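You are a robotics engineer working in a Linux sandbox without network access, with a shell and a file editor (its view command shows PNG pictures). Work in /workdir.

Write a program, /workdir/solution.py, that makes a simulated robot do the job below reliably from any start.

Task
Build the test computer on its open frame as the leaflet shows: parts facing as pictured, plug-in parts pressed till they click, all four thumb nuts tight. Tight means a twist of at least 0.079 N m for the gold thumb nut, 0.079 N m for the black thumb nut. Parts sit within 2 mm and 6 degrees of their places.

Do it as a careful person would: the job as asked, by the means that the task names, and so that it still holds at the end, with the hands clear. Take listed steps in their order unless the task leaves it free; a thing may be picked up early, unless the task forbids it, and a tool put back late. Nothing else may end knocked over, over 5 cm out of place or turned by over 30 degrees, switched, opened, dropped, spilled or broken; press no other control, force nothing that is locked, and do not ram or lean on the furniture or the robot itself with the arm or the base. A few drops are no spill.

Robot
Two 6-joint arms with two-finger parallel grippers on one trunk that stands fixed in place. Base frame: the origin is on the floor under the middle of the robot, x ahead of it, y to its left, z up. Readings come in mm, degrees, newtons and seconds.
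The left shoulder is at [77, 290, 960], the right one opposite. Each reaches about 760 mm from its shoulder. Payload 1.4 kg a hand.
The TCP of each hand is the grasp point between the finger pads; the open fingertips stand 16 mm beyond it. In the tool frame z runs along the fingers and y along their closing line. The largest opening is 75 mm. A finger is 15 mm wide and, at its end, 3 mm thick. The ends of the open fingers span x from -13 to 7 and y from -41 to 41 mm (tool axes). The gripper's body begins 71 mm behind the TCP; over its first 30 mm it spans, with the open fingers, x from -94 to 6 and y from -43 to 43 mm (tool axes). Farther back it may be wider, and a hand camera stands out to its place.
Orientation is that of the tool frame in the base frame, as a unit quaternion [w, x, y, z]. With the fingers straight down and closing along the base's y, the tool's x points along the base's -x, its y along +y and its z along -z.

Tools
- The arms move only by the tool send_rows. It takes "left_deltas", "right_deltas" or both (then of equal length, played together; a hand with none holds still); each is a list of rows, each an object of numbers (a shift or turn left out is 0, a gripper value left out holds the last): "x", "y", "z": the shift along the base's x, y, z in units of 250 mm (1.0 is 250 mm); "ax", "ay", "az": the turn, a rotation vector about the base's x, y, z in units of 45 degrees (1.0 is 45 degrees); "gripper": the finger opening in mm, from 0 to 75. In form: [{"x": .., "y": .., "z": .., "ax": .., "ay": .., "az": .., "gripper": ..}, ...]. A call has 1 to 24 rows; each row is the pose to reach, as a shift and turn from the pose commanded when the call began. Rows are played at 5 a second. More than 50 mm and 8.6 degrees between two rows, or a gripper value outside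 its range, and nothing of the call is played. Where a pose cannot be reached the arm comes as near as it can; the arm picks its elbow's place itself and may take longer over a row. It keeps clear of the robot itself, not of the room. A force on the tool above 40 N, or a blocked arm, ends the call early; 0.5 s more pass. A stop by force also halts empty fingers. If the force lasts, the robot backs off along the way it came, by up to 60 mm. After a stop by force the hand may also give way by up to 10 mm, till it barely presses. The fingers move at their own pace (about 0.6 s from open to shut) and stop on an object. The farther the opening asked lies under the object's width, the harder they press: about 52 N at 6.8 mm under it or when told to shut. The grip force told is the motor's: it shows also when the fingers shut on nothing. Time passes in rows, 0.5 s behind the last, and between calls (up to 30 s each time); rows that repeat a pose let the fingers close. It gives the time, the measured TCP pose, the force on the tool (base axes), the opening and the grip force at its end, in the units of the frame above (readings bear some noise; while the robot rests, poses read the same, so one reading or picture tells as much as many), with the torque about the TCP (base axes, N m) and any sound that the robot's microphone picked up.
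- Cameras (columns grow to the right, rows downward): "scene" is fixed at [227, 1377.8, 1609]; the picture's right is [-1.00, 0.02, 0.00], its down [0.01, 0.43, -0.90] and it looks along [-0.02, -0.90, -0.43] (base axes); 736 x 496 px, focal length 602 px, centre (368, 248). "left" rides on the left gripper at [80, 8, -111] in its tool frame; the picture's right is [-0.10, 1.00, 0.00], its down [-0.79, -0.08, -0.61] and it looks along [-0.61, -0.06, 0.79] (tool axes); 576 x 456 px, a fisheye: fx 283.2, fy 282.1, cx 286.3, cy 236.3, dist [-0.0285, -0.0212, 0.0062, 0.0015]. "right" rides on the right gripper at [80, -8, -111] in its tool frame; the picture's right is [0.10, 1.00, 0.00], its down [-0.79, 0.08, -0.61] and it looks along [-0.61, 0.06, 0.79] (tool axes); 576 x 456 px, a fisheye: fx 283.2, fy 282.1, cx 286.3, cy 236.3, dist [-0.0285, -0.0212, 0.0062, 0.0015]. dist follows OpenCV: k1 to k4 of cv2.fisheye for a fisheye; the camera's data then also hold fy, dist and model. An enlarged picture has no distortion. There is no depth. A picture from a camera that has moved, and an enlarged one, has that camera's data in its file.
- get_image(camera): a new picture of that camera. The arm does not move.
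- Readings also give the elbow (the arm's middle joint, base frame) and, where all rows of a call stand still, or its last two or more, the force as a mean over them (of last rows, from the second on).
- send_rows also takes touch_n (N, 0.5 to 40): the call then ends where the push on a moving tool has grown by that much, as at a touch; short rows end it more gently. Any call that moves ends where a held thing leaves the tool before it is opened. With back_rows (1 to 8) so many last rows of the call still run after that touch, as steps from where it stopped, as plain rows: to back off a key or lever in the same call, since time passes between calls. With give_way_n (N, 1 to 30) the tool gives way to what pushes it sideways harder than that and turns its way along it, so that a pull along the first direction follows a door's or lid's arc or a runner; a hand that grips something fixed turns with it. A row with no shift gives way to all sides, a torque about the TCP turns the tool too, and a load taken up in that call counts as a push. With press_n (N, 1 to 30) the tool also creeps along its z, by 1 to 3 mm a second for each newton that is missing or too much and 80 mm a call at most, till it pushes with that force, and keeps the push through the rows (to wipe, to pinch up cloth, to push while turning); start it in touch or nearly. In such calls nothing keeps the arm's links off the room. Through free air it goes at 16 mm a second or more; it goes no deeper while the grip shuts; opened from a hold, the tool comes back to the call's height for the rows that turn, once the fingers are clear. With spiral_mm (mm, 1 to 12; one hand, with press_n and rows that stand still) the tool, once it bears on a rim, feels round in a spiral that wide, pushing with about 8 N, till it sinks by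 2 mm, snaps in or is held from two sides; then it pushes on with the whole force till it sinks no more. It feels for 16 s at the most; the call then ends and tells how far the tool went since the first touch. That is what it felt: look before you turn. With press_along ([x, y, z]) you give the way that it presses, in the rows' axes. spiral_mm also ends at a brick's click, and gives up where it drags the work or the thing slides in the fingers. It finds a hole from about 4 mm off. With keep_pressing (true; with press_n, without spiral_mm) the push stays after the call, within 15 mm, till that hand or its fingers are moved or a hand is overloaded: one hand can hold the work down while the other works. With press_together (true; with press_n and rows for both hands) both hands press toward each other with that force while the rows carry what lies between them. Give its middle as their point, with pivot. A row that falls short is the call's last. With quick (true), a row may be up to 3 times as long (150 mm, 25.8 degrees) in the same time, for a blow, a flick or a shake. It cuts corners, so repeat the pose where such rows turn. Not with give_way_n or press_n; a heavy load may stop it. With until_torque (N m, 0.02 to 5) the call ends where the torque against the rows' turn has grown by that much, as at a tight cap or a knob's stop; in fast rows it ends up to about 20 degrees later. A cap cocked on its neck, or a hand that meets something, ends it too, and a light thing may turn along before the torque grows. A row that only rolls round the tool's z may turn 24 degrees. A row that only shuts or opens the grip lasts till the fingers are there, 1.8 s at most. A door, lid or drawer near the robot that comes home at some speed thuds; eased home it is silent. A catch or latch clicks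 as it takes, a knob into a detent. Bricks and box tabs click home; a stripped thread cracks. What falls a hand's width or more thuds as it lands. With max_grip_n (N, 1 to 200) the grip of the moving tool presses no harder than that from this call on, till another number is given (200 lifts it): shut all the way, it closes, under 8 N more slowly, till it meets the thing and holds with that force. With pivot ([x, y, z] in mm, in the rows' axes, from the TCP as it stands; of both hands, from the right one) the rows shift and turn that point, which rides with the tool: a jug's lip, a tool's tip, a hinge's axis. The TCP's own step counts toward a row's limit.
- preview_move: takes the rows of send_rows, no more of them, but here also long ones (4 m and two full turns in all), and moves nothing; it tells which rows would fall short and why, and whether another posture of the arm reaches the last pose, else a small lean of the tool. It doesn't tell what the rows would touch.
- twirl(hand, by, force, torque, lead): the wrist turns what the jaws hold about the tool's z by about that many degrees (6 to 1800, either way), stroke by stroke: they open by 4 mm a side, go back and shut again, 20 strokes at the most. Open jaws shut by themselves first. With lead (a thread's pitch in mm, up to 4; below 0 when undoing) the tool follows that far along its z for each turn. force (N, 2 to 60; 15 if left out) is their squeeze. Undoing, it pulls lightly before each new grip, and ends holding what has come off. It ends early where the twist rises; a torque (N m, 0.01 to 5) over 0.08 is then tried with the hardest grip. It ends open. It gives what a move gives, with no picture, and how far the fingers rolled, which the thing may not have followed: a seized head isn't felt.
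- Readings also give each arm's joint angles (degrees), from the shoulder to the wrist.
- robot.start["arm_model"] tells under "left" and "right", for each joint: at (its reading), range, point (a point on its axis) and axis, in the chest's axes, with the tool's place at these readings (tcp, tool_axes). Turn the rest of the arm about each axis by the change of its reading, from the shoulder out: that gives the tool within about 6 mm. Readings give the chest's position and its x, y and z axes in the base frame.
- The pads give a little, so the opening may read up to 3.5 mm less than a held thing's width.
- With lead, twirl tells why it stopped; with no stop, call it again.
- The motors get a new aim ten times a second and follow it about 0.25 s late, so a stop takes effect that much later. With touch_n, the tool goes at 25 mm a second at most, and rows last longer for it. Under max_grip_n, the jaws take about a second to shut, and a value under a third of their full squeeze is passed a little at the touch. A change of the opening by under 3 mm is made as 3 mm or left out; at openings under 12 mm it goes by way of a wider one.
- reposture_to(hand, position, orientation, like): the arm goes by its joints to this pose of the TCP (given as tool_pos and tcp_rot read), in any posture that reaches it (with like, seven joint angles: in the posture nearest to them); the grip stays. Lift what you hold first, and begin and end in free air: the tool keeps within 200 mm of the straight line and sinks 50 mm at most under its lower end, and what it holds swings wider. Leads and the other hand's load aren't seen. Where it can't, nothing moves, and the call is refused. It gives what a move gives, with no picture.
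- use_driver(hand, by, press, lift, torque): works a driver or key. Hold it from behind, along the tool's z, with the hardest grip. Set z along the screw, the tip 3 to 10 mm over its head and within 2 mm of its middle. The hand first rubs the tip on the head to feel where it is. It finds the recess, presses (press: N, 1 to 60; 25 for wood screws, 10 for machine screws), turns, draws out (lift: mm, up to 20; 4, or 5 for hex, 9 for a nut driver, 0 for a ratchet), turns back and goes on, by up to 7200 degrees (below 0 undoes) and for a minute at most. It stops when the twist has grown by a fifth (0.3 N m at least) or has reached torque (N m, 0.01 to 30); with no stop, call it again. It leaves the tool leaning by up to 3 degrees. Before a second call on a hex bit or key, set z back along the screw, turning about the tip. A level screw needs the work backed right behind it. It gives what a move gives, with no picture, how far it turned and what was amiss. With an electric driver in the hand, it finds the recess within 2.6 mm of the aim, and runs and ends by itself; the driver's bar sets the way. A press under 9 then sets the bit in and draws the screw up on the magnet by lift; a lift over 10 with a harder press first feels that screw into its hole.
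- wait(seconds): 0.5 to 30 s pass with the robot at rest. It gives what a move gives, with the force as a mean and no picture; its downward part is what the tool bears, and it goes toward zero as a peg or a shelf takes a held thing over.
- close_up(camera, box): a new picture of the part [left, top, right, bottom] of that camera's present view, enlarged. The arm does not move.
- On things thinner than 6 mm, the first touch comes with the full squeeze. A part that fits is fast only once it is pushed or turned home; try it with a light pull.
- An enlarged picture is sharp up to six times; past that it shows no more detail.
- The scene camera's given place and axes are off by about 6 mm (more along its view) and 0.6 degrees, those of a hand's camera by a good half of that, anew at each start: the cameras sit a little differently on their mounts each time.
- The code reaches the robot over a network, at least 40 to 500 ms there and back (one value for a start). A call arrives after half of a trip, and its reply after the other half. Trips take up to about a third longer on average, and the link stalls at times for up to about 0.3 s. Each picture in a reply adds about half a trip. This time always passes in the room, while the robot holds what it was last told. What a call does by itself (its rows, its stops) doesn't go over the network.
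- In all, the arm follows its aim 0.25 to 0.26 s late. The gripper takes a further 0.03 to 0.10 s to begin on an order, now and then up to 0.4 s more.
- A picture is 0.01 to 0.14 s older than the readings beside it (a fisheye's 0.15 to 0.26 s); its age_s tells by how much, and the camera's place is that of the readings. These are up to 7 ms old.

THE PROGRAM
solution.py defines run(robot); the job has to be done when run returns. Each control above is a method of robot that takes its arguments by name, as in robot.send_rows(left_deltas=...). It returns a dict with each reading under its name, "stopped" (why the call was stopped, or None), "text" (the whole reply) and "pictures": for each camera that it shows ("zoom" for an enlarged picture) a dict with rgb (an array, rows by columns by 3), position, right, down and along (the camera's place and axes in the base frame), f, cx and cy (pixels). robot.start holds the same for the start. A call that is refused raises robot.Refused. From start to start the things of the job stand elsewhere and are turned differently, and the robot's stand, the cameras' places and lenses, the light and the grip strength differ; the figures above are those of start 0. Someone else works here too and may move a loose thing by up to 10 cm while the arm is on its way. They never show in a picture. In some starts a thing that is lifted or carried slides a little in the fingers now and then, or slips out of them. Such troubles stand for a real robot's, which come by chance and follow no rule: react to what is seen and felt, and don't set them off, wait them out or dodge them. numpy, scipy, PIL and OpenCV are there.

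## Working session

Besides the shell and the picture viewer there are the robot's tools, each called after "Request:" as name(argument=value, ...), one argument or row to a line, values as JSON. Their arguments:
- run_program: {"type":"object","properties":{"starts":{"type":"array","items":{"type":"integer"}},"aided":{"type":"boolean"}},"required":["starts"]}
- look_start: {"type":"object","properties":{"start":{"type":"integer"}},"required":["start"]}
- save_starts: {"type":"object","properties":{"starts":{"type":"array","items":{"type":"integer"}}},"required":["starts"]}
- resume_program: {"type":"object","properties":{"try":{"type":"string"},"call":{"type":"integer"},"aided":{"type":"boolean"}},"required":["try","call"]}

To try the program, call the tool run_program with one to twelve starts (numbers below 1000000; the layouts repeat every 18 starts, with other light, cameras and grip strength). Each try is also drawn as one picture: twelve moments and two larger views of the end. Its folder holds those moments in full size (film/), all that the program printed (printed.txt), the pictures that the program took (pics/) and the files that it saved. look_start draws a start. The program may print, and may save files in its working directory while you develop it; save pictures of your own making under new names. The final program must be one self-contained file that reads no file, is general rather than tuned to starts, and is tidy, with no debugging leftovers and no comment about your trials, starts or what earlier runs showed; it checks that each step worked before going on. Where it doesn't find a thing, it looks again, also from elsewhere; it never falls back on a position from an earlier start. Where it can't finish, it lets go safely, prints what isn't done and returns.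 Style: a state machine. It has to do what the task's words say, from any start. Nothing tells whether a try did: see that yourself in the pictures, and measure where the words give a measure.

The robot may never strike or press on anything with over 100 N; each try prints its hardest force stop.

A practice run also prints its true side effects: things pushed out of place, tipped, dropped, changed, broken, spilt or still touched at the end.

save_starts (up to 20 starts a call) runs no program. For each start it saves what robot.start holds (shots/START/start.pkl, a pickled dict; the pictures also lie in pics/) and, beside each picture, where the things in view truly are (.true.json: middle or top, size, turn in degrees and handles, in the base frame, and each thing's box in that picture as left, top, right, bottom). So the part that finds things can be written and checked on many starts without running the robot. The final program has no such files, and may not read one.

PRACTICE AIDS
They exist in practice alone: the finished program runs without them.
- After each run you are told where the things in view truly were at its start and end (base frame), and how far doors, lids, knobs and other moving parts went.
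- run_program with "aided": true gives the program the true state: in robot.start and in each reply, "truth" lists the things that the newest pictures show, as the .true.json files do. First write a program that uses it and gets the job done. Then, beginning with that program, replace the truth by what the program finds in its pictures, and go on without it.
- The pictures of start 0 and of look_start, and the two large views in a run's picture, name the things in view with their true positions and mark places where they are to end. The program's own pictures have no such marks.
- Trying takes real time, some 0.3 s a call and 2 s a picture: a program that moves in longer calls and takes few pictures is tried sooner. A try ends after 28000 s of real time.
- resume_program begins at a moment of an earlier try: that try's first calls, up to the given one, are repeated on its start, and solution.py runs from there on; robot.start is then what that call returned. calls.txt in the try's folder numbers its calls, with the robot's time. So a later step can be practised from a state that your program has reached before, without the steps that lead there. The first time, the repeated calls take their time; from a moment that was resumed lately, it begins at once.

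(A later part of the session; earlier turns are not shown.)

```bash
cd /workdir && cat src/g_sight.py; cat dev/harness.py dev/trace.py
```

```text
# --------------------------------------------------------------------- scene

def in_holder(name, height=5.0, axes=None):
    return pose(np.add(RACK_AT, (*HOLDERS[name][:2], height)), axes)


STORED = [("mainboard", pose((0, 0, 21.6)), (1.5, 1.5, 0.3, 0.3, 0.3, 1.0)),
          ("processor", pose((-150, 60, 16)), (4, 4, 0.3, 0.5, 0.5, 7)),
          ("contact frame", pose((-150, -35, 16)), (8, 5, 1.5, 1, 8, 3)),
          ("memory", in_holder("near memory", 4, ry(3.4)), (0.5, 0.5, 0.5, 0.4, 3, 0.4)),
          ("memory", in_holder("far memory", 4, ry(-3.4)), (0.5, 0.5, 0.5, 0.4, 3, 0.4)),
          ("power module", in_holder("power", 4), (0.5, 0.5, 0.5, 2, 0.5, 0.7)),
          ("drive", in_holder("drive", 4), (0.5, 1.0, 0.5, 2, 0.5, 0.7)),
          ("card", in_holder("card", 4), (0.5, 1.0, 0.5, 3, 0.5, 0.5)),
          ("cooler", in_holder("cooler", 4), (1, 1, 0.5, 1, 1, 1)),
          ("fan", in_holder("fan", 44), (1, 1, 0.5, 1, 2, 1))]
LANDMARKS = (("mainboard",), ("memory", "power module", "drive", "card"))
LOOSE = ["frame", "heat sink", "gold nut", "gold nut", "button", "black nut", "black nut"]
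LYING, TILTED = np.array([1.0, 1.0, 0.3, 0.5, 0.5, 1.0]), np.array([1.0, 1.0, 4.0, 8.0, 8.0, 1.0])


def across_sight(view, point):
    return np.linalg.svd((point - view.eye[:3, 3])[None])[2][1:]


class Scene:
    """The bench and all that is on it, kept up to date from the hands' pictures."""

    def __init__(self, robot):
        self.belief = Belief()
        self.arms = [Arm(robot, side, self.belief) for side in ("left", "right")]
        common = np.zeros((6, len(self.belief.covariance)))
        for arm in self.arms:
            common[:, arm.calibration.slot][:, Calibration.STAND] = lever(pose((500, 0, BENCH_TOP)), arm.chain.base).T
        self.belief.covariance += common.T @ variances((40, 40, 8, 0.7, 0.7, 2.5)) @ common
        self.kinds = catalogue()
        self.mat = mat_model()
        self.bench = Thing("bench", Kind(joined([(self.mat, pose()), *trays()]), MAT, 0.0), self.belief)
        stocks = [[(self.kinds[name].shape, stored) for name, stored, _ in STORED if name in names] for names in LANDMARKS]
        self.landmarks = [Thing("tray", Kind(joined([tray, *stock]), TRAY, 0.0), self.belief) for tray, stock in zip(trays(), stocks)]
        self.fingers = Thing("fingers", Kind(hand_shape(75.0), FINGER, 0.0), self.belief)
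        self.things = [Thing(name, self.kinds[name], self.belief) for name in [entry[0] for entry in STORED] + LOOSE]
        self.computer = self.named("frame")[0]

    def named(self, name):
        return [thing for thing in self.things if thing.name == name]

    def placed(self):
        return [thing for thing in self.things if thing.local is not None]

    def is_loose(self, thing):
        """Whether a thing is out of the places in the trays."""
        return not any(name == thing.name and norm((self.bench.pose @ stored - thing.pose)[:3, 3]) < 25 for name, stored, _ in STORED)

    def scenery(self, *without):
        """Shapes and poses of all that a camera may see."""
        hands = [(hand_shape(round(arm.opening, 1)), arm.tool) for arm in self.arms if self.fingers not in without]
        if any(thing in self.landmarks for thing in without):
            return [(self.mat, self.bench.pose), *hands]
        return [(thing.shape, thing.pose) for thing in [self.bench, *self.placed()]
                if thing.local is not None and thing not in without] + hands

    # ---- measuring

    def match(self, arm, view, thing):
        """Fits a thing to a picture, as widely as the doubt about it asks."""
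        view.eye = arm.eye
        middle, radius = thing.middle, min(thing.shape.radius, 150.0)
        rows = thing.rows(middle) - arm.calibration.eye_rows(arm.posture, middle)
        sight = middle - view.eye[:3, 3]
        noise = variances([0.08] * 3 + [math.degrees(0.08 / radius)] * 3)
        noise[:3, :3] += np.outer(sight, sight) * (0.14 / radius + 1.0 / radius ** 2) ** 2
        match = Match([view], thing.shape, thing.pose, self.belief.doubt(rows) + noise, self.scenery(thing)).solve()
        match.rows, match.colours = rows, match.colouring()
        match.quality = math.sqrt(match.support * match.colours) * (match.count >= 8)
        return match

    def adopt(self, match):
        self.belief.learn(match.rows, match.prior, match.twist, match.covariance)

    def measure(self, arm, view, thing, least=0.42):
        match = self.match(arm, view, thing)
        good = match.quality >= least and match.surprise < 7.0
        trace("measure", thing.name, match, good, view, self)
        if good:
            self.adopt(match)
            view.eye, thing.seen = arm.eye, True
        return good

    def exposure(self, view, thing, frame=None):
        """The share of a thing that is in a picture and not hidden."""
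        points = apply(thing.pose if frame is None else frame, thing.shape.edges.mean(1)[::len(thing.shape.edges) // 60 + 1])
        reach = np.linalg.norm(points - view.eye[:3, 3], axis=1)
        depth = cast(self.scenery(thing), view.eye[:3, 3], unit(points - view.eye[:3, 3]))[0]
        return np.mean(view.shows(view.project(points)) & (depth > reach - 5))

    def zoom(self, arm, points, margin=10.0):
        """An enlarged picture of some points and their surroundings."""
        lens = arm.lens
        lens.eye = arm.eye
        pixels = lens.project(np.asarray(points))
        low, high = pixels.min(0), pixels.max(0)
        least = max(48.0 * (lens.rays((low + high) / 2) @ lens.eye[:3, 2]) ** 2, 16.0)
        half = min(max((high - low).max() / 2 + margin / lens.grain(np.mean(points, axis=0)), least), 200.0)
        middle = np.clip((low + high) / 2, half + 1, lens.size - half - 1)
        return self.picture(arm, [*(middle - half), *(middle + half)])

    def picture(self, arm, box=None):
        """A new picture, with its exposure and tint set by what is known to be in it."""
        view = arm.picture(box)
        if arm.oriented:
            pixels = np.stack(np.meshgrid(*(np.linspace(4, size - 5, 24) for size in view.size)), -1).reshape(-1, 2)
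            _, colour, normal, _ = cast(self.scenery(), view.eye[:3, 3], view.rays(pixels))
            expected, seen = shaded(colour, normal), sample(view.blurred(1.5), pixels)
            good = ~np.isnan(expected[:, 0]) & (likeness(seen, expected) > 0.25) & view.shows(pixels)
            if good.sum() > 40:
                view.rgb, view.blurs = view.rgb * np.float32(np.median((expected[good] + 5) / (seen[good] + 5), axis=0)), {}
        return view

    def look_at(self, arm, thing, least=0.45):
        """Measures a thing in an enlarged picture."""
        doubt = self.belief.doubt(thing.rows(thing.middle) - arm.calibration.eye_rows(arm.posture, thing.middle))
        margin = 8.0 + min(1.5 * math.sqrt(np.trace(doubt[:3, :3])), 30.0)
        return self.measure(arm, self.zoom(arm, apply(thing.pose, thing.shape.corners), margin), thing, least)

    # ---- getting to know the cameras and the bench

    def calibrate(self, arm):
        """Learns from the fingers how the camera sits, and from the mat how it tints."""
        view = arm.picture()
        pixels = np.stack(np.meshgrid(*(np.arange(0, size, 4) for size in view.size)), -1).reshape(-1, 2)
        colours = sample(view.rgb, pixels[view.rays(pixels)[:, 2] < -0.5])
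        mat = colours[likeness(colours, np.array(MAT, float)) > 0.5]
        if len(mat) > 200:
            arm.gain = arm.gain * MAT / np.median(mat, axis=0)
        self.fingers.shape = hand_shape(round(arm.opening, 1))
        self.fingers.put(pose(), np.zeros((6, 6)), arm)
        tips = [(x, y * (arm.opening / 2 + 10), z) for x, z in ((7, TIP), (-30, -20)) for y in (-1, 1)]
        return self.measure(arm, self.zoom(arm, apply(arm.tool, tips)), self.fingers, 0.3)

    def orient(self, arm):
        """Finds the trays in an arm's first pictures, with the help of the parts stored on them."""
        view = arm.picture()
        if self.bench.local is None:
            arm.oriented = any(self.try_bench(arm, view, pixel) for pixel in self.spots(view, self.kinds["mainboard"], None))
            for thing, (_, stored, spread) in zip(self.things, STORED if arm.oriented else ()):
                thing.put(self.bench.pose @ stored, variances(spread))
            return
        for tray in sorted(self.landmarks, key=lambda tray: view.grain(tray.middle)):
            view.eye = arm.eye
            if self.exposure(view, tray) > 0.75 and view.grain(tray.middle) < 1.7:
                arm.oriented |= self.look_at(arm, tray, 0.55)

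    def try_bench(self, arm, view, pixel):
        """Takes a green patch for the mainboard on its tray, and sees whether that fits."""
        stored, before = STORED[0][1], self.belief.covariance.copy()
        point = view.on_level(pixel, BENCH_TOP + stored[2, 3])
        for thing in (self.bench, *self.landmarks):
            thing.put(pose(point - stored[:3, 3]), np.zeros((6, 6)))
        self.belief.tie(across_sight(view, point) @ arm.calibration.eye_rows(arm.posture, point)[:3], np.eye(2) * 20.0 ** 2)
        if not self.look_at(arm, self.landmarks[0], 0.58):
            self.bench.local, self.belief.covariance = None, before
            return False
        offset = arm.calibration.values[:3] * (1, 1, 0)
        for thing in (self.bench, *self.landmarks):
            thing.local = shifted(thing.local, -offset)
        for each in self.arms:
            each.calibration.values[:3] -= offset
        return True

    # ---- finding things

    def ground(self, view):
        """For a grid of pixels: the colours expected, and where nothing new can be made out."""
        grid = np.stack(np.meshgrid(*(np.arange(0, size, 2) for size in view.size)), -1)
        x, y, _ = np.moveaxis(apply(inverse(self.bench.pose), view.on_level(grid, BENCH_TOP + 20)), -1, 0)
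        inside = (x > BENCH_X[0] - 60) & (x < 330) & (y > BENCH_Y[0]) & (y < BENCH_Y[1] + 30) & view.shows(grid)
        expected = np.full((*inside.shape, 3), np.nan)
        _, colour, normal, _ = cast(self.scenery(), view.eye[:3, 3], view.rays(grid[inside]))
        expected[inside] = shaded(colour, normal)
        return expected

    def spots(self, view, kind, expected):
        """Pixels where a patch of the kind's colour shows that nothing known accounts for."""
        seen = view.blurred(0.7)[::2, ::2]
        like = likeness(seen, kind.mark)
        if expected is not None and kind.shape.radius < 20:
            like = np.maximum(like, likeness(seen, 0.75 * kind.mark + 0.25 * expected))
        mask = like > 0.4
        if expected is not None:
            known = np.isnan(expected[..., 0]) | (likeness(np.nan_to_num(expected), kind.mark) > 0.4)
            mask &= (like > likeness(seen, expected)) & ~known
        size = 1 + 2 * (kind.shape.radius > 40)
        mask = cv2.morphologyEx(mask.astype(np.uint8), cv2.MORPH_OPEN, np.ones((2, 2) if size == 1 else (size, size)))
        mask = cv2.morphologyEx(mask, cv2.MORPH_CLOSE, np.ones((size, size)))
        _, _, stats, centres = cv2.connectedComponentsWithStats(mask)
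        found = []
        for cells, pixel in zip(stats[1:, cv2.CC_STAT_AREA], 2 * centres[1:]):
            area = cells * (2 * view.grain(view.on_level(pixel, BENCH_TOP + 10))) ** 2
            if 0.1 * kind.patch < area < 6 * kind.shape.radius ** 2 and view.rays(pixel)[2] < -0.25:
                found.append((abs(math.log(area / kind.patch)), pixel))
        return [pixel for _, pixel in sorted(found, key=lambda entry: entry[0])[:4]]

    def support(self, point):
        """Height of what lies under a point."""
        fixed = [(thing.shape, thing.pose) for thing in (self.bench, self.computer) if thing.local is not None]
        offsets = np.array([(0, 0, 0), (4, 0, 0), (-4, 0, 0), (0, 4, 0), (0, -4, 0)])
        drops = [cast(fixed, np.r_[point[:2], BENCH_TOP + 300] + offset, -UP[None])[0][0] for offset in offsets]
        return BENCH_TOP + 300 - min(np.median(drops), 300.0)

    def guesses(self, view, thing, ray):
        """Rated resting poses that put the thing's coloured patch on a ray, best first."""
        kind, origin, others = thing.kind, view.eye[:3, 3], self.scenery(thing)
        random = np.random.default_rng(0)
        jitter = random.normal(size=(48, 6)) * (*[0.1 * kind.shape.radius + 0.5] * 2, 0, 0, 0, 8)
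        rated = []
        for rank, rest in enumerate(kind.rests):
            height = apply(rest, kind.mark_at)[2]
            floor = self.support(origin + ray * (BENCH_TOP + height - origin[2]) / ray[2])
            point = origin + ray * (floor + height - origin[2]) / ray[2]
            for yaw in range(0, 360 // kind.repeats if abs(rest[2, 2]) > 0.99 else 360, 30):
                frame = pose(axes=rz(yaw)) @ rest
                frame = shifted(frame, point - apply(frame, kind.mark_at))
                frames = twisted(frame, apply(frame, kind.shape.middle), jitter)
                scores = Pattern(view, kind.shape, frame, others).rate(frames)
                rated.append((scores.max() * (1.0 if rank == 0 else 0.96), frames[scores.argmax()]))
        return sorted(rated, key=lambda entry: -entry[0])

    def try_pose(self, arm, view, thing, frame, spread):
        """Fits a thing from a guess that was read off this picture. Gives the fit and the belief that goes with it."""
        before = self.belief.covariance.copy()
        thing.put(frame, variances(spread * (80, 80, 1, 1, 1, 10)))
        rows = thing.rows(thing.middle) - arm.calibration.eye_rows(arm.posture, thing.middle)
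        self.belief.tie(across_sight(view, thing.middle) @ rows[:3], np.eye(2) * (0.06 * thing.shape.radius + 0.6) ** 2)
        match = self.match(arm, view, thing)
        match.belief, self.belief.covariance, thing.local = self.belief.covariance, before, None
        return match

    def identify(self, arm, view, thing, pixel):
        """Looks whether a coloured patch is the thing, and how it lies."""
        ray = view.rays(pixel)
        guesses = self.guesses(view, thing, ray)
        if guesses[0][0] < 0.25:
            return False
        if thing.shape.radius < 90 * view.grain(guesses[0][1][:3, 3]):
            view = self.zoom(arm, apply(guesses[0][1], thing.shape.corners), 0.5 * thing.shape.radius)
            guesses = self.guesses(view, thing, ray)
            if guesses[0][0] < 0.35:
                return False
        spread = TILTED if 30 < thing.shape.radius < 120 else LYING
        best = max((self.try_pose(arm, view, thing, frame, spread) for _, frame in guesses[:5]),
                   key=lambda match: match.quality + 0.03 * (lean(match.frame) < 30))
        good = best.quality >= (0.56 if thing.shape.radius < 20 else 0.52) and self.exposure(view, thing, best.frame) > 0.65
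        trace("identify", thing.name, best, good, view, self)
        if good:
            self.belief.covariance, thing.local, thing.hand, thing.seen = best.belief, best.guess, None, True
            self.adopt(best)
        return good

    def plainly_shown(self, view, thing):
        return view.grain(thing.middle) < 0.25 + 0.1 * min(thing.shape.radius, 14.0) and self.exposure(view, thing) > 0.7

    def looks_right(self, view, thing):
        """Whether the colours in a wide picture are much as the thing should make them."""
        jitter = np.random.default_rng(0).normal(size=(60, 6)) * (2.5, 2.5, 0.5, 0, 0, 1)
        pattern = Pattern(view, thing.shape, thing.pose, self.scenery(thing))
        return pattern.rate(twisted(thing.pose, thing.middle, jitter)).max() > 0.42

    def scan(self, arm):
        """Takes a wide picture, checks what is known against it and looks in it for what is missing."""
        view = self.picture(arm)
        things = sorted(self.things, key=lambda thing: -thing.shape.radius)
        for thing in things:
            if thing.local is not None and thing.hand is None and self.plainly_shown(view, thing):
                if not (thing.seen and self.looks_right(view, thing)):
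                    self.belief.loosen(thing, variances((1.5, 1.5, 0.1, 0.3, 0.3, 3.0)) * thing.seen)
                    if not self.look_at(arm, thing, 0.52):
                        thing.forget()
                    view.eye = arm.eye
        expected = None
        for thing in things:
            if thing.local is None:
                expected = self.ground(view) if expected is None else expected
                if any(self.identify(arm, view, thing, pixel) for pixel in self.spots(view, thing.kind, expected)):
                    expected, view.eye = None, arm.eye
import io, sys, types
class Proxy:
    def __init__(s,robot,n=0): s.t=0; s.text=robot.start.get('text',''); s._r=robot; s.n=n; s.start=robot.start; s.Refused=robot.Refused
    def __getattr__(s,name):
        if name.startswith('_'): raise AttributeError(name)
        f=getattr(s._r,name)
        def g(**k):
            s.n+=1; r=f(**k); s.t=r.get('t',s.t); s.text=r.get('text','')
            h=[l for l in r.get('text','').splitlines() if l.startswith('heard')]
            if h or r.get('stopped') or 'out of reach' in r.get('text',''): print('   #%d %s %s %s'%(s.n,name,h,r.get('stopped')),[l for l in r['text'].splitlines() if 'reach' in l or 'body' in l])
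            return r
        return g
G=globals()
class Pk(pickle.Pickler):
    def persistent_id(s,o):
        if isinstance(o,Proxy): return 'robot'
        if isinstance(o,type) and G.get(o.__name__) is o and o.__module__==G['__name__']: return 'class:'+o.__name__
        if 'Kind' in G and isinstance(o,Kind) and getattr(o,'key',None): return 'kind:'+o.key
        if isinstance(o,np.ndarray) and o.size>200000: return 'none'
        if isinstance(o,Relief): return 'none'
class Up(pickle.Unpickler):
    def persistent_load(s,p):
        if p=='robot': return s.robot
        if p=='none': return None
        if p.startswith('kind:'): return s.kinds[p[5:]]
        return G[p[6:]]
def save(robot,obj,tag=''):
    for n,k in obj.scene.kinds.items(): k.key=n
    with open('ck%04d.pkl'%robot.n,'wb') as f: Pk(f).dump((obj,TR['n']))
    open('ck%04d.txt'%robot.n,'w').write(robot.text)
    print('== checkpoint',robot.n,tag)
def restore(robot,run,call):
    robot=Proxy(robot,call)
    u=Up(open(glob.glob('/workdir/runs/%s*/ck%04d.pkl'%(run,call))[0],'rb')); u.robot=robot; u.kinds=catalogue()
    obj,TR['n']=u.load()
    sk=getattr(obj,'skills',obj); sk.planner.__dict__.pop('bare',None)
    for o,d in [(obj,dict(failed=None,start_afresh=False,hand=None,lookouts=20,coaxings=0))]+[(t,dict(last=None)) for t in obj.scene.things]+EXTRA(obj):
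        for k,v in d.items(): o.__dict__.setdefault(k,v)
    for t in obj.scene.things:
        if t is not obj.scene.computer: t.shape=t.kind.shape
    return robot,obj
import glob
def where(scene):
    for t in scene.things: print('  %-14s'%t.name,None if t.local is None else ((t.middle-scene.bench.pose[:3,3]).round(1).tolist(),round(heading(t.pose)),round(lean(t.pose))),t.seen)
def rel(K,thing,local):
    d=inverse(K.scene.computer.pose@local)@thing.pose; return 'rel %s %s'%(d[:3,3].round(2),turn_of(d).round(1))
def snap(K,A,points,margin=20):
    v=K.scene.zoom(A,points,margin); TR['n']+=1; cv2.imwrite('m%03d.jpg'%TR['n'],np.clip(v.rgb,0,255).astype(np.uint8)[::-1,::-1,::-1]); print('snap',TR['n'])

def drive(robot,job,until=None,stop_on_trouble=True,skip=(),patience=99):
    """runs the state machine with checkpoints"""
    t0=time.time()
    while job.state is not None:
        st=job.state
        if st=='choose' and job.troubles>=patience and job.steps:
            s=job.steps.pop(0); print('!!!! GIVING UP',s.name); job.troubles,job.searches,job.coaxings,job.shunned,job.start_afresh=0,0,0,[],True
            if s.name=='cooler': job.steps.pop(0)
        while job.state=='choose' and job.steps and job.steps[0].name in skip: job.steps.pop(0)
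        if st not in('choose',): save(robot,job,'%s %s t=%.0f real=%.0f'%(st,job.thing and job.thing.name,robot.t,time.time()-t0))
        if until and until(job): return
        if st=='recover' and stop_on_trouble: return
        job.advance()
    print('END calls',robot.n,'t',robot.t,'real %.0f'%(time.time()-t0))
def fresh(job,keep=False):
    """new step definitions for a restored job"""
    new=seats(job.scene.computer); n=len(job.steps); 
    new=new[len(new)-n:]
    if n and job.goal is job.steps[0]:
        new[0].local=job.goal.local; new[0].clicked=job.goal.clicked; job.goal=new[0]
    job.steps=new

def EXTRA(job): return []
def which(robot,options):
    """the (run, call) among some that this resumed start is"""
    best=None
    for run,call in options:
        lines=open(glob.glob('/workdir/runs/%s*/calls.txt'%run)[0]).read().splitlines()
        t=[float(l.split()[1]) for l in lines if l.split()[0]==str(call)]
        f=glob.glob('/workdir/runs/%s*/ck%04d.txt'%(run,call))
        if 't' in robot.start and t: d=abs(robot.start['t']-t[0])
        elif f:
            import difflib; d=1-difflib.SequenceMatcher(None,open(f[0]).read(),robot.start.get('text','')).ratio()
        else: d=50
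        if best is None or d<best[0]: best=d,run,call
    print('resuming',best); return best[1:]
import pickle, time, os
np.set_printoptions(linewidth=200,suppress=True,precision=2)
TR={'n':0,'save':True,'dir':'.','quiet':False}
def overlay(view,things,others=(),most=1500):
    im=np.ascontiguousarray(np.clip(view.rgb,0,255).astype(np.uint8))
    for k,(sh,T) in enumerate(things):
        o=Outline(view,sh,T,others,most)
        for p,w in zip(view.project(apply(T,o.points)),o.weight):
            cv2.circle(im,(int(round(p[0]*8)),int(round(p[1]*8))),6,(255,0,255) if w==1 else (255,255,0) if w>.5 else (0,255,255),-1,cv2.LINE_AA,3)
    return im
def trace(what,*a):
    if what in('measure','identify'):
        name,m,good,view,scene=a; TR['n']+=1
        if not TR['quiet']: print('%03d %s %-13s %s q%.2f s%.2f c%.2f n%d su%.1f tw%s @%s'%(TR['n'],what[:4],name,'ok ' if good else 'BAD',m.quality,m.support,m.colours,m.count,m.surprise,m.twist.round(1),m.frame[:3,3].round(1)))
        if TR['save']:
            im=overlay(view,[(m.shape,m.frame)],m.others)[::-1,::-1].copy()
            cv2.putText(im,'%d %s %.2f'%(TR['n'],name,m.quality),(4,18),0,.6,(0,255,0) if good else (255,0,0),2)
            cv2.imwrite(os.path.join(TR['dir'],'m%03d.jpg'%TR['n']),im[...,::-1],[cv2.IMWRITE_JPEG_QUALITY,88])
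    elif not TR['quiet']: print(what,*[np.round(x,2) if isinstance(x,(np.ndarray,float)) else x for x in a])
```

```bash
cd /workdir && cat src/c_vision.py
```

```text
# -------------------------------------------------------------------- shapes

class Solid:
    """A convex body between two polygons with parallel sides."""

    def __init__(self, under, over, colour, frame=None, sharp=True):
        frame = np.eye(4) if frame is None else frame
        under, over = apply(frame, under), apply(frame, over)
        count = len(under)
        index = np.arange(count)
        ahead = np.roll(index, -1)
        self.corners = np.vstack([under, over])
        around = under[ahead] - under + over[ahead] - over
        ends = [np.cross(ring[1] - ring[0], ring[2] - ring[1]) for ring in (under, over)]
        normals = unit(np.vstack([np.cross(around, over - under), *ends]))
        bases = np.vstack([under, under[0], over[0]])
        self.normals = normals * np.sign(((bases - self.corners.mean(0)) * normals).sum(1))[:, None]
        self.offsets = (self.normals * bases).sum(1)
        self.edges = np.concatenate([np.stack(pair, 1) for pair in
                                     ((under, under[ahead]), (over, over[ahead]), (under, over))])
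        self.faces = np.vstack([np.c_[index, np.full(count, count)], np.c_[index, np.full(count, count + 1)],
                                np.c_[index, np.roll(index, 1)]])
        self.soft = np.r_[np.zeros(2 * count, bool), np.full(count, count > 8)]
        self.colour = np.full(3, np.nan) if colour is None else np.array(colour, float)
        self.sharp = sharp


def level(outline, z):
    return np.c_[np.asarray(outline, float), np.full(len(outline), z)]


def oblong(xs, ys, z):
    return level([(xs[0], ys[0]), (xs[1], ys[0]), (xs[1], ys[1]), (xs[0], ys[1])], z)


def prism(outline, zs, colour, frame=None, sharp=True):
    return Solid(level(outline, zs[0]), level(outline, zs[1]), colour, frame, sharp)


def box(xs, ys, zs, colour, frame=None, sharp=True):
    return Solid(oblong(xs, ys, zs[0]), oblong(xs, ys, zs[1]), colour, frame, sharp)


def span(middle, width):
    return middle - width / 2, middle + width / 2


def rod(x, y, diameters, zs, colour, frame=None, sides=16, start=0.0, sharp=True):
    angles = np.radians(start) + np.arange(sides) * 2 * np.pi / sides
    circle = np.c_[np.cos(angles), np.sin(angles)] / 2
    under, over = (level((x, y) + circle * d, z) for d, z in zip(np.broadcast_to(diameters, 2), zs))
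    return Solid(under, over, colour, frame, sharp)


def wall(xs, ys, zs, colour, inward, bevel=(0.0, 0.0)):
    """A wall whose top is bevelled on the side that inward (x, y) points to. bevel: width and depth."""
    limits = np.array([xs, ys], float)
    axis = int(inward[1] != 0)
    far = int(inward[axis] > 0)
    outer, inner = limits[axis, 1 - far], limits[axis, far]
    section = [(outer, zs[0]), (inner, zs[0]), (inner, zs[1] - bevel[1]),
               (inner - inward[axis] * bevel[0], zs[1]), (outer, zs[1])]
    if not bevel[0]:
        return box(xs, ys, zs, colour)
    order = [0, 2, 1] if axis == 0 else [2, 0, 1]
    return Solid(*(level(section, end)[:, order] for end in limits[1 - axis]), colour)


def well(x, y, size, zs, thickness, colour, bevel=(0.0, 0.0)):
    """Four walls round a middle. size: their outer measures."""
    xs, ys = span(x, size[0]), span(y, size[1])
    wx, wy = np.broadcast_to(thickness, 2)
    return [wall((xs[0], xs[0] + wx), ys, zs, colour, (1, 0), bevel),
            wall((xs[1] - wx, xs[1]), ys, zs, colour, (-1, 0), bevel),
            wall(xs, (ys[0], ys[0] + wy), zs, colour, (0, 1), bevel),
            wall(xs, (ys[1] - wy, ys[1]), zs, colour, (0, -1), bevel)]


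class Shape:
    """A thing made of convex solids."""

    def __init__(self, solids):
        self.solids = solids
        counts = np.array([len(s.offsets) for s in solids])
        self.first = np.r_[0, np.cumsum(counts)[:-1]]
        self.normals = np.vstack([s.normals for s in solids])
        self.offsets = np.concatenate([s.offsets for s in solids])
        self.colours = np.repeat([s.colour for s in solids], counts, axis=0)
        drawn = [(s, k) for s, k in zip(solids, self.first) if s.sharp] or [(solids[0], 0)]
        self.edges = np.concatenate([s.edges for s, _ in drawn])
        self.faces = np.vstack([s.faces + k for s, k in drawn])
        self.soft = np.concatenate([s.soft for s, _ in drawn])
        self.corners = np.vstack([s.corners for s in solids])
        self.low, self.high = self.corners.min(0), self.corners.max(0)
        self.middle, self.radius = (self.low + self.high) / 2, norm(self.high - self.low) / 2
        self.centres = np.array([s.corners.mean(0) for s in solids])
        self.radii = np.array([np.linalg.norm(s.corners - s.corners.mean(0), axis=1).max() for s in solids])

    def cast(self, origin, rays):
        """Distance along each ray to the shape, and the face that it meets."""
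        depth, face = np.full(len(rays), np.inf), np.zeros(len(rays), int)
        toward = self.centres - origin
        near = (toward ** 2).sum(1) - (rays @ toward.T) ** 2 <= self.radii ** 2
        for k in np.flatnonzero(near.any(0)):
            solid, chosen = self.solids[k], np.flatnonzero(near[:, k])
            slope = rays[chosen] @ solid.normals.T
            slope[slope == 0] = 1e-12
            reach = (solid.offsets - solid.normals @ origin) / slope
            entering = np.where(slope < 0, reach, -np.inf)
            enter, leave = entering.max(1), np.where(slope > 0, reach, np.inf).min(1)
            hit = (enter < leave) & (enter > 0) & (enter < depth[chosen])
            depth[chosen[hit]] = enter[hit]
            face[chosen[hit]] = self.first[k] + entering[hit].argmax(1)
        return depth, face

    def distance(self, points):
        """Distance of points from the shape, a little short near corners and negative inside."""
        heights = points @ self.normals.T - self.offsets
        return np.maximum.reduceat(heights, self.first, axis=1).min(1)


def joined(things):
    """One shape out of several (shape, pose) pairs."""
    return Shape([Solid(*np.split(solid.corners, 2), solid.colour, frame, solid.sharp)
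                  for shape, frame in things for solid in shape.solids])


def cast(things, origin, rays, favour=0.0):
    """Depth, colour, normal and index of what each ray meets among (shape, pose) pairs. The first wins close calls."""
    depth, which = np.full(len(rays), np.inf), np.full(len(rays), -1)
    colour, normal = np.full((len(rays), 3), np.nan), np.zeros((len(rays), 3))
    for k, (shape, frame) in enumerate(things):
        toward = apply(frame, shape.middle) - origin
        chosen = np.flatnonzero(toward @ toward - (rays @ toward) ** 2 <= shape.radius ** 2)
        if len(chosen):
            reach, face = shape.cast(apply(inverse(frame), origin), rays[chosen] @ frame[:3, :3])
            hit = reach < depth[chosen] - favour * (which[chosen] == 0)
            chosen, face = chosen[hit], face[hit]
            depth[chosen], which[chosen] = reach[hit], k
            colour[chosen], normal[chosen] = shape.colours[face], shape.normals[face] @ frame[:3, :3].T
    return depth, colour, normal, which


# ------------------------------------------------------------------ pictures

def sample(image, pixels):
    """Bilinear samples of an image at pixel positions of any leading shape."""
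    flat = np.asarray(pixels, np.float32).reshape(-1, 2)
    count = len(flat)
    flat = np.vstack([flat, np.zeros((-count % 512, 2), np.float32)]).reshape(-1, 512, 2)
    values = cv2.remap(image, flat, None, cv2.INTER_LINEAR, borderMode=cv2.BORDER_REPLICATE)
    return values.reshape(-1, *image.shape[2:])[:count].reshape(*np.shape(pixels)[:-1], *image.shape[2:])


def tones(rgb):
    """Brightness and two colour axes that do not change with exposure."""
    logs = np.log(np.maximum(rgb, 0) + 12.0)
    red, green, blue = logs[..., 0], logs[..., 1], logs[..., 2]
    return np.stack([(red + green + blue) / 3, red - blue, green - (red + blue) / 2], -1)


def likeness(seen, expected):
    """How well seen colours agree with expected ones, from 0 to 1; one half where none is expected."""
    want = tones(np.nan_to_num(expected, nan=100.0))
    miss = tones(seen) - want
    slack = 0.13 + 0.3 * np.hypot(want[..., 1], want[..., 2])
    dimming = np.where(miss[..., 0] < 0, 0.62, 0.48)
    value = np.exp(-0.5 * ((miss[..., 0] / dimming) ** 2 + (miss[..., 1] ** 2 + miss[..., 2] ** 2) / slack ** 2))
    return np.where(np.isnan(expected[..., 0]), 0.5, value)


class View:
    """A picture, its lens and the camera's pose."""

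    def __init__(self, picture, eye=None, gain=(1.0, 1.0, 1.0)):
        self.rgb = picture["rgb"].astype(np.float32) * np.float32(gain)
        self.size = np.array(self.rgb.shape[1::-1])
        self.focal = np.array([picture["f"], picture.get("fy", picture["f"])], float)
        self.centre = np.array([picture["cx"], picture["cy"]], float) - 0.5
        self.dist = np.array(picture["dist"], float) if "dist" in picture else None
        axes = np.array([picture["right"], picture["down"], picture["along"]], float).T
        self.read = pose(picture["position"], Rotation.from_matrix(axes).as_matrix())
        self.eye = self.read if eye is None else eye
        self.blurs = {}

    def bent(self, angle):
        square = angle * angle
        k = self.dist
        return angle * (1 + square * (k[0] + square * (k[1] + square * (k[2] + square * k[3]))))

    def project(self, points):
        local = (points - self.eye[:3, 3]) @ self.eye[:3, :3]
        if self.dist is None:
            return local[..., :2] / np.maximum(local[..., 2:], 1.0) * self.focal + self.centre
        off = np.hypot(local[..., :1], local[..., 1:2]) + 1e-9
        return local[..., :2] / off * self.bent(np.arctan2(off, local[..., 2:])) * self.focal + self.centre

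    def rays(self, pixels):
        flat = (np.asarray(pixels, float) - self.centre) / self.focal
        if self.dist is None:
            return unit(np.concatenate([flat, np.ones_like(flat[..., :1])], -1)) @ self.eye[:3, :3].T
        off = np.linalg.norm(flat, axis=-1, keepdims=True) + 1e-9
        angle = off.copy()
        for _ in range(6):
            angle = np.minimum(angle + off - self.bent(angle), 1.5)
        return np.concatenate([flat / off * np.sin(angle), np.cos(angle)], -1) @ self.eye[:3, :3].T

    def on_level(self, pixels, height):
        rays = self.rays(pixels)
        return self.eye[:3, 3] + rays * (height - self.eye[2, 3]) / np.minimum(rays[..., 2:], -1e-3)

    def shows(self, pixels, border=3.0):
        inside = ((pixels > border) & (pixels < self.size - 1 - border)).all(-1)
        if self.dist is not None:
            inside &= np.linalg.norm(pixels - self.centre, axis=-1) < 0.97 * self.focal[0] - border
        return inside

    def grain(self, point):
        """Millimetres to a pixel at a point."""
        across = unit(np.cross(point - self.eye[:3, 3], self.eye[:3, 1]))
        return 1.0 / max(norm(self.project(point + across) - self.project(point)), 1e-3)

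    def blurred(self, sigma):
        sigma = max(0.7, round(sigma * 2) / 2)
        if sigma not in self.blurs:
            self.blurs[sigma] = cv2.GaussianBlur(self.rgb, (0, 0), sigma)
        return self.blurs[sigma]


# -------------------------------------------------------------- model fitting

def shaded(colour, normal):
    return colour * np.maximum(0.62 + 0.38 * normal[:, 2:], 0.45)


def points_along(ends, step):
    """Evenly spaced points on a set of edges, with the index of the edge for each."""
    lengths = np.linalg.norm(ends[:, 1] - ends[:, 0], axis=1)
    totals = np.cumsum(lengths)
    marks = np.arange(step / 2, lengths.sum(), step)
    edge = np.minimum(np.searchsorted(totals, marks), len(totals) - 1)
    share = 1 - (totals[edge] - marks) / lengths[edge]
    return ends[edge, 0] + (ends[edge, 1] - ends[edge, 0]) * share[:, None], edge


class Outline:
    """Points on those edges of a shape that a view should show, with the colours on either side."""

    def __init__(self, view, shape, frame, others=(), most=500):
        origin = view.eye[:3, 3]
        facing = shape.normals @ apply(inverse(frame), origin) > shape.offsets
        front = facing[shape.faces]
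        ends = shape.edges[np.where(shape.soft, front[:, 0] != front[:, 1], front.any(1))]
        step = np.linalg.norm(ends[:, 1] - ends[:, 0], axis=1).sum() / 1500 + 0.01
        points = apply(frame, points_along(ends, step)[0])
        points = points[view.shows(view.project(points))]
        self.grain = view.grain(np.median(points, axis=0)) if len(points) else 1e3
        local, edge = points_along(ends, max(3.0 * self.grain, step * len(points) / (3 * most)))
        keep = view.shows(view.project(apply(frame, local)))
        edge, local = edge[keep], local[keep]
        along = unit(ends[edge, 1] - ends[edge, 0])
        points = apply(frame, local)
        reach = np.linalg.norm(points - origin, axis=1)
        across = np.cross(unit(points - origin), along @ frame[:3, :3].T)
        usable = np.linalg.norm(across, axis=1) > 0.2
        across = unit(across)
        sides = np.vstack([points + across * k for k in (-0.03, 0.03, -1.5 * self.grain, 1.5 * self.grain)])
        depth, colour, normal, which = (a.reshape(4, len(points), *a.shape[1:]) for a in
                                        cast([(shape, frame), *others], origin, unit(sides - origin), 3.0))
        usable &= (np.abs(depth[:2].min(0) - reach) < 0.6) & (which[:2] == 0).any(0)
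        usable &= ~((which[2:] != 0) & (depth[2:] < reach - 3)).any(0)
        usable &= ~(np.isnan(colour[2:, :, 0]) & (which[2:] == 0)).any(0)
        same = (colour[2] == colour[3]).all(1)
        usable &= ~((colour[0] == colour[1]).all(1) & ((normal[0] * normal[1]).sum(1) > 0.85))
        usable &= ~(same & ((normal[2] * normal[3]).sum(1) > 0.85))
        self.points, self.along, self.across = local[usable], along[usable], across[usable] @ frame[:3, :3]
        self.before, self.after = shaded(colour[2], normal[2])[usable], shaded(colour[3], normal[3])[usable]
        change = np.nan_to_num(self.after - self.before)
        self.signed = (np.linalg.norm(change, axis=1) > 45) & ~same[usable]
        self.toward = unit(change)
        self.weight = np.where(self.signed, 1.0, np.where(same[usable], 0.35, 0.7))
        self.view, self.frame = view, frame

    def in_picture(self):
        """Pixel, direction along the edge and direction across it for each point."""
        points, axes = apply(self.frame, self.points), self.frame[:3, :3]
        pixels = self.view.project(points)
        along = unit(self.view.project(points + 0.1 * self.along @ axes.T) - pixels)
        across = along[:, ::-1] * (1, -1)
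        side = self.view.project(points + 0.1 * self.across @ axes.T) - pixels
        return pixels, along, across * np.sign((across * side).sum(1))[:, None]

    def slopes(self, middle):
        """Pixels that each point moves across its edge for a twist about a middle."""
        points = apply(self.frame, self.points)
        pixels, _, across = self.in_picture()
        slope = np.stack([((self.view.project(points + 0.1 * e) - pixels) * across).sum(1) * 10 for e in np.eye(3)], 1)
        return np.hstack([slope, np.radians(np.cross(points - middle, slope))])

    def strength(self, before, after):
        """How much colours on the two sides of each point look like its edge, from 0 to 1."""
        change = after - before
        size = np.linalg.norm(change, axis=-1)
        size = np.where(self.signed, np.maximum((change * self.toward).sum(-1), 0), size)
        return size / (size + 8.0 + 0.1 * (before + after).mean(-1))

    def profiles(self, offsets, sigma):
        """Edge evidence at the given pixel offsets across each point's edge."""
        pixels, along, across = self.in_picture()
        image = self.view.blurred(sigma)
        pitch = offsets[1] - offsets[0]
        near, far = max(1, round(sigma / pitch)), max(2, round(2.2 * sigma / pitch))
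        stretch = offsets[0] + pitch * np.arange(-far, len(offsets) + far)
        spots = pixels + stretch[:, None, None] * across
        line = sum(sample(image, spots + k * sigma * along) for k in (-1.5, 0, 1.5)) / 3
        count = len(offsets)
        score = self.strength(line[far - near:far - near + count], line[far + near:far + near + count])
        score = score ** 2 * (0.3 + 0.7 * np.sqrt(likeness(line[:count], self.before) *
                                                 likeness(line[2 * far:], self.after)))
        return (score * self.view.shows(spots[far:far + count])).T

    def rate(self, frames, blur):
        """Edge evidence for poses near the outline's own. blur: in millimetres."""
        if len(self.points) < 4:
            return np.zeros(len(frames))
        sigma = min(max(0.8, blur / self.grain), 10.0)
        image = self.view.blurred(sigma)
        across = self.in_picture()[2] * 1.3 * sigma
        pixels = self.view.project(placed(frames, self.points))
        before, after = sample(image, pixels - across), sample(image, pixels + across)
        value = self.strength(before, after) * (0.15 + 0.85 * np.sqrt(
            likeness(before, self.before) * likeness(after, self.after)))
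        return value * self.view.shows(pixels) @ self.weight / (self.weight.sum() + 3)


class Pattern:
    """Points on a shape and round it, with the colours that a view should show there."""

    def __init__(self, view, shape, frame, others=(), across=18):
        origin = view.eye[:3, 3]
        pixels = view.project(apply(frame, np.vstack([shape.corners, shape.edges.mean(1)])))
        margin = 0.1 * np.ptp(pixels, axis=0).max() + 1
        low, high = np.maximum(pixels.min(0) - margin, 0), np.minimum(pixels.max(0) + margin, view.size)
        step = math.sqrt(np.prod(np.maximum(high - low, 1))) / across
        grid = np.stack(np.meshgrid(*(np.arange(a, max(b, a + 1), step) for a, b in zip(low, high))), -1)
        rays = view.rays(grid.reshape(-1, 2))
        depth, colour, normal, which = cast([(shape, frame), *others], origin, rays, 3.0)
        own = which == 0
        near = cv2.dilate(own.reshape(grid.shape[:2]).astype(np.uint8), np.ones((5, 5))).ravel() > 0
        distance = norm(apply(frame, shape.middle) - origin)
        keep = near & ~np.isnan(colour[:, 0]) & view.shows(grid.reshape(-1, 2))
        keep &= own | (depth > distance - shape.radius)
        depth = np.where(own, depth, np.minimum(depth, distance + shape.radius))
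        self.points = apply(inverse(frame), origin + rays[keep] * depth[keep, None])
        self.colours, self.own = shaded(colour, normal)[keep], own[keep]
        _, kind, counts = np.unique(np.c_[colour, own][keep], axis=0, return_inverse=True, return_counts=True)
        self.weight = 1 / np.sqrt(counts[kind.ravel()] + 6.0)
        self.view = view

    def rate(self, frames):
        """Agreement of the colours for poses near the pattern's own, from 0 to 1."""
        if self.own.sum() < 4:
            return np.zeros(len(frames))
        pixels = self.view.project(placed(frames, self.points))
        value = likeness(sample(self.view.blurred(0.7), pixels), self.colours)
        value = np.where(self.view.shows(pixels), value, 0.3)
        inner, outer = self.weight * self.own, self.weight * ~self.own
        return value @ inner / inner.sum() * np.sqrt((value @ outer + 0.3) / (outer.sum() + 0.4))


def peaks(scores, offsets):
    """Keeps only the local maxima of each profile, at their exact offsets."""
    left, centre, right = scores[:, :-2], scores[:, 1:-1], scores[:, 2:]
    top = (centre > left) & (centre >= right)
    exact = 0.5 * (left - right) / np.minimum(left - 2 * centre + right, -1e-9)
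    return centre * top, offsets[1:-1] + np.clip(exact, -0.5, 0.5) * (offsets[1] - offsets[0])


class Match:
    """The pose of a shape in some views, found from a guess and its covariance (twists about the shape's middle)."""

    def __init__(self, views, shape, guess, covariance, others=(), most=400):
        self.views, self.shape, self.guess, self.others, self.most = views, shape, guess, others, most
        self.middle = apply(guess, shape.middle)
        self.prior = self.covariance = covariance
        self.twist, self.support, self.count = np.zeros(6), 0.0, 0

    @property
    def frame(self):
        return twisted(self.guess, self.middle, self.twist)

    @property
    def surprise(self):
        return math.sqrt(self.twist @ np.linalg.solve(self.prior, self.twist))

    def outlines(self, most):
        found = [Outline(view, self.shape, self.frame, self.others, most) for view in self.views]
        return [outline for outline in found if len(outline.points) >= 4]

    def colouring(self):
        """How well the colours agree at the fitted pose."""
        patterns = [Pattern(view, self.shape, self.frame, self.others) for view in self.views]
        seen = [pattern.own.sum() * 1.0 for pattern in patterns]
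        return sum(p.rate(self.frame[None])[0] * n for p, n in zip(patterns, seen)) / (sum(seen) + 1)

    def solve(self):
        """Searches as widely as the covariance asks for, then draws the shape onto the edges."""
        outlines = self.outlines(120)
        if not outlines:
            return self
        slopes = np.vstack([outline.slopes(self.middle) * outline.grain for outline in outlines])
        doubt = math.sqrt(np.mean((slopes @ self.prior * slopes).sum(1)))
        if doubt < 0.8:
            return self.refine(3.0 * doubt)
        trials = []
        for twist in self.search(outlines, slopes, doubt):
            trial = copy.copy(self)
            trial.twist = twist
            trials.append(trial.refine(max(1.8, 0.15 * doubt)))
        return max(trials, key=lambda trial: trial.support - 0.004 * trial.surprise ** 2)

    def search(self, outlines, slopes, doubt):
        """Promising twists, by drawing ever closer samples round the best ones."""
        random = np.random.default_rng(0)
        root = np.linalg.cholesky(self.prior)
        sizes, ways = np.linalg.eigh(root.T @ slopes.T @ slopes @ root / len(slopes))
        root, sizes = root @ ways, np.sqrt(np.maximum(sizes, 1e-6))
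        across = int(np.clip(self.shape.radius / 8, 18, 50))
        patterns = [Pattern(outline.view, self.shape, self.guess, self.others, across) for outline in outlines]
        best, width = np.zeros((1, 6)), 1.3 * doubt
        finest = max(0.5, min(outline.grain for outline in outlines))
        while True:
            steps = random.normal(size=(400, 6)) * np.minimum(width / sizes, 1.3 / len(best) ** 0.3)
            draws = np.vstack([best, best[random.integers(len(best), size=400)] + steps * random.uniform(0.3, 1, (400, 1))])
            frames = twisted(self.guess, self.middle, draws @ root.T)
            scores = sum(outline.rate(frames, 0.2 * width) for outline in outlines)
            scores += sum(pattern.rate(frames) for pattern in patterns) * min(width / finest / 3, 2.0)
            scores = scores / len(outlines) - 0.002 * (draws ** 2).sum(1)
            order = np.argsort(-scores)
            best = draws[spaced(draws * sizes, order, 0.35 * width, 8)]
            width *= 0.8 if doubt > 8 else 0.55
            if width < finest:
                close = order[scores[order] > 0.88 * scores.max()]
                return draws[spaced(draws * sizes, close if len(close) else order, 2 * finest, 2)] @ root.T

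    def refine(self, reach):
        """Draws the shape onto the edges that lie within a reach in millimetres."""
        prior = np.linalg.inv(self.prior)
        while True:
            outlines = self.outlines(self.most)
            if not outlines:
                self.support, self.count, self.covariance = 0.0, 0, self.prior
                return self
            lines = []
            for outline in outlines:
                wide = max(reach / outline.grain, 3.0)
                offsets = np.linspace(-wide - 1, wide + 1, int(min(4 * wide, 40)) // 2 * 2 + 5)
                scores = outline.profiles(offsets, max(0.8, min(wide / 6, 0.5 / outline.grain)))
                lines.append((outline.slopes(self.middle + self.twist[:3]), *peaks(scores, offsets), outline.weight, wide))
            step = np.zeros(6)
            for narrow in (0.6, 0.6, 0.45, 0.45, 0.3, 0.3, 0.25):
                information, pull, found, total = prior.copy(), -prior @ self.twist, 0.0, 0.0
                for rows, scores, places, weight, wide in lines:
                    width = max(narrow * wide, 0.9)
                    chance = scores * np.exp(-0.5 * ((places - (rows @ step)[:, None]) / width) ** 2)
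                    mass = chance.sum(1)
                    target = (chance * places).sum(1) / (mass + 1e-12)
                    trust = weight * mass / (mass + 0.05)
                    scale = min(1.0, 40.0 / weight.sum()) * trust / (0.7 * width) ** 2
                    information += (rows.T * scale) @ rows
                    pull += rows.T @ (scale * target)
                    found, total = found + trust.sum(), total + weight.sum()
                step = np.linalg.solve(information, pull)
            self.twist = self.twist + step
            self.support, self.count, self.covariance = found / total, int(total), np.linalg.inv(information)
            finest = 3.0 * min(outline.grain for outline in outlines)
            if reach <= finest:
                return self
            reach = max(reach / 2.2, 0.9 * finest)
```

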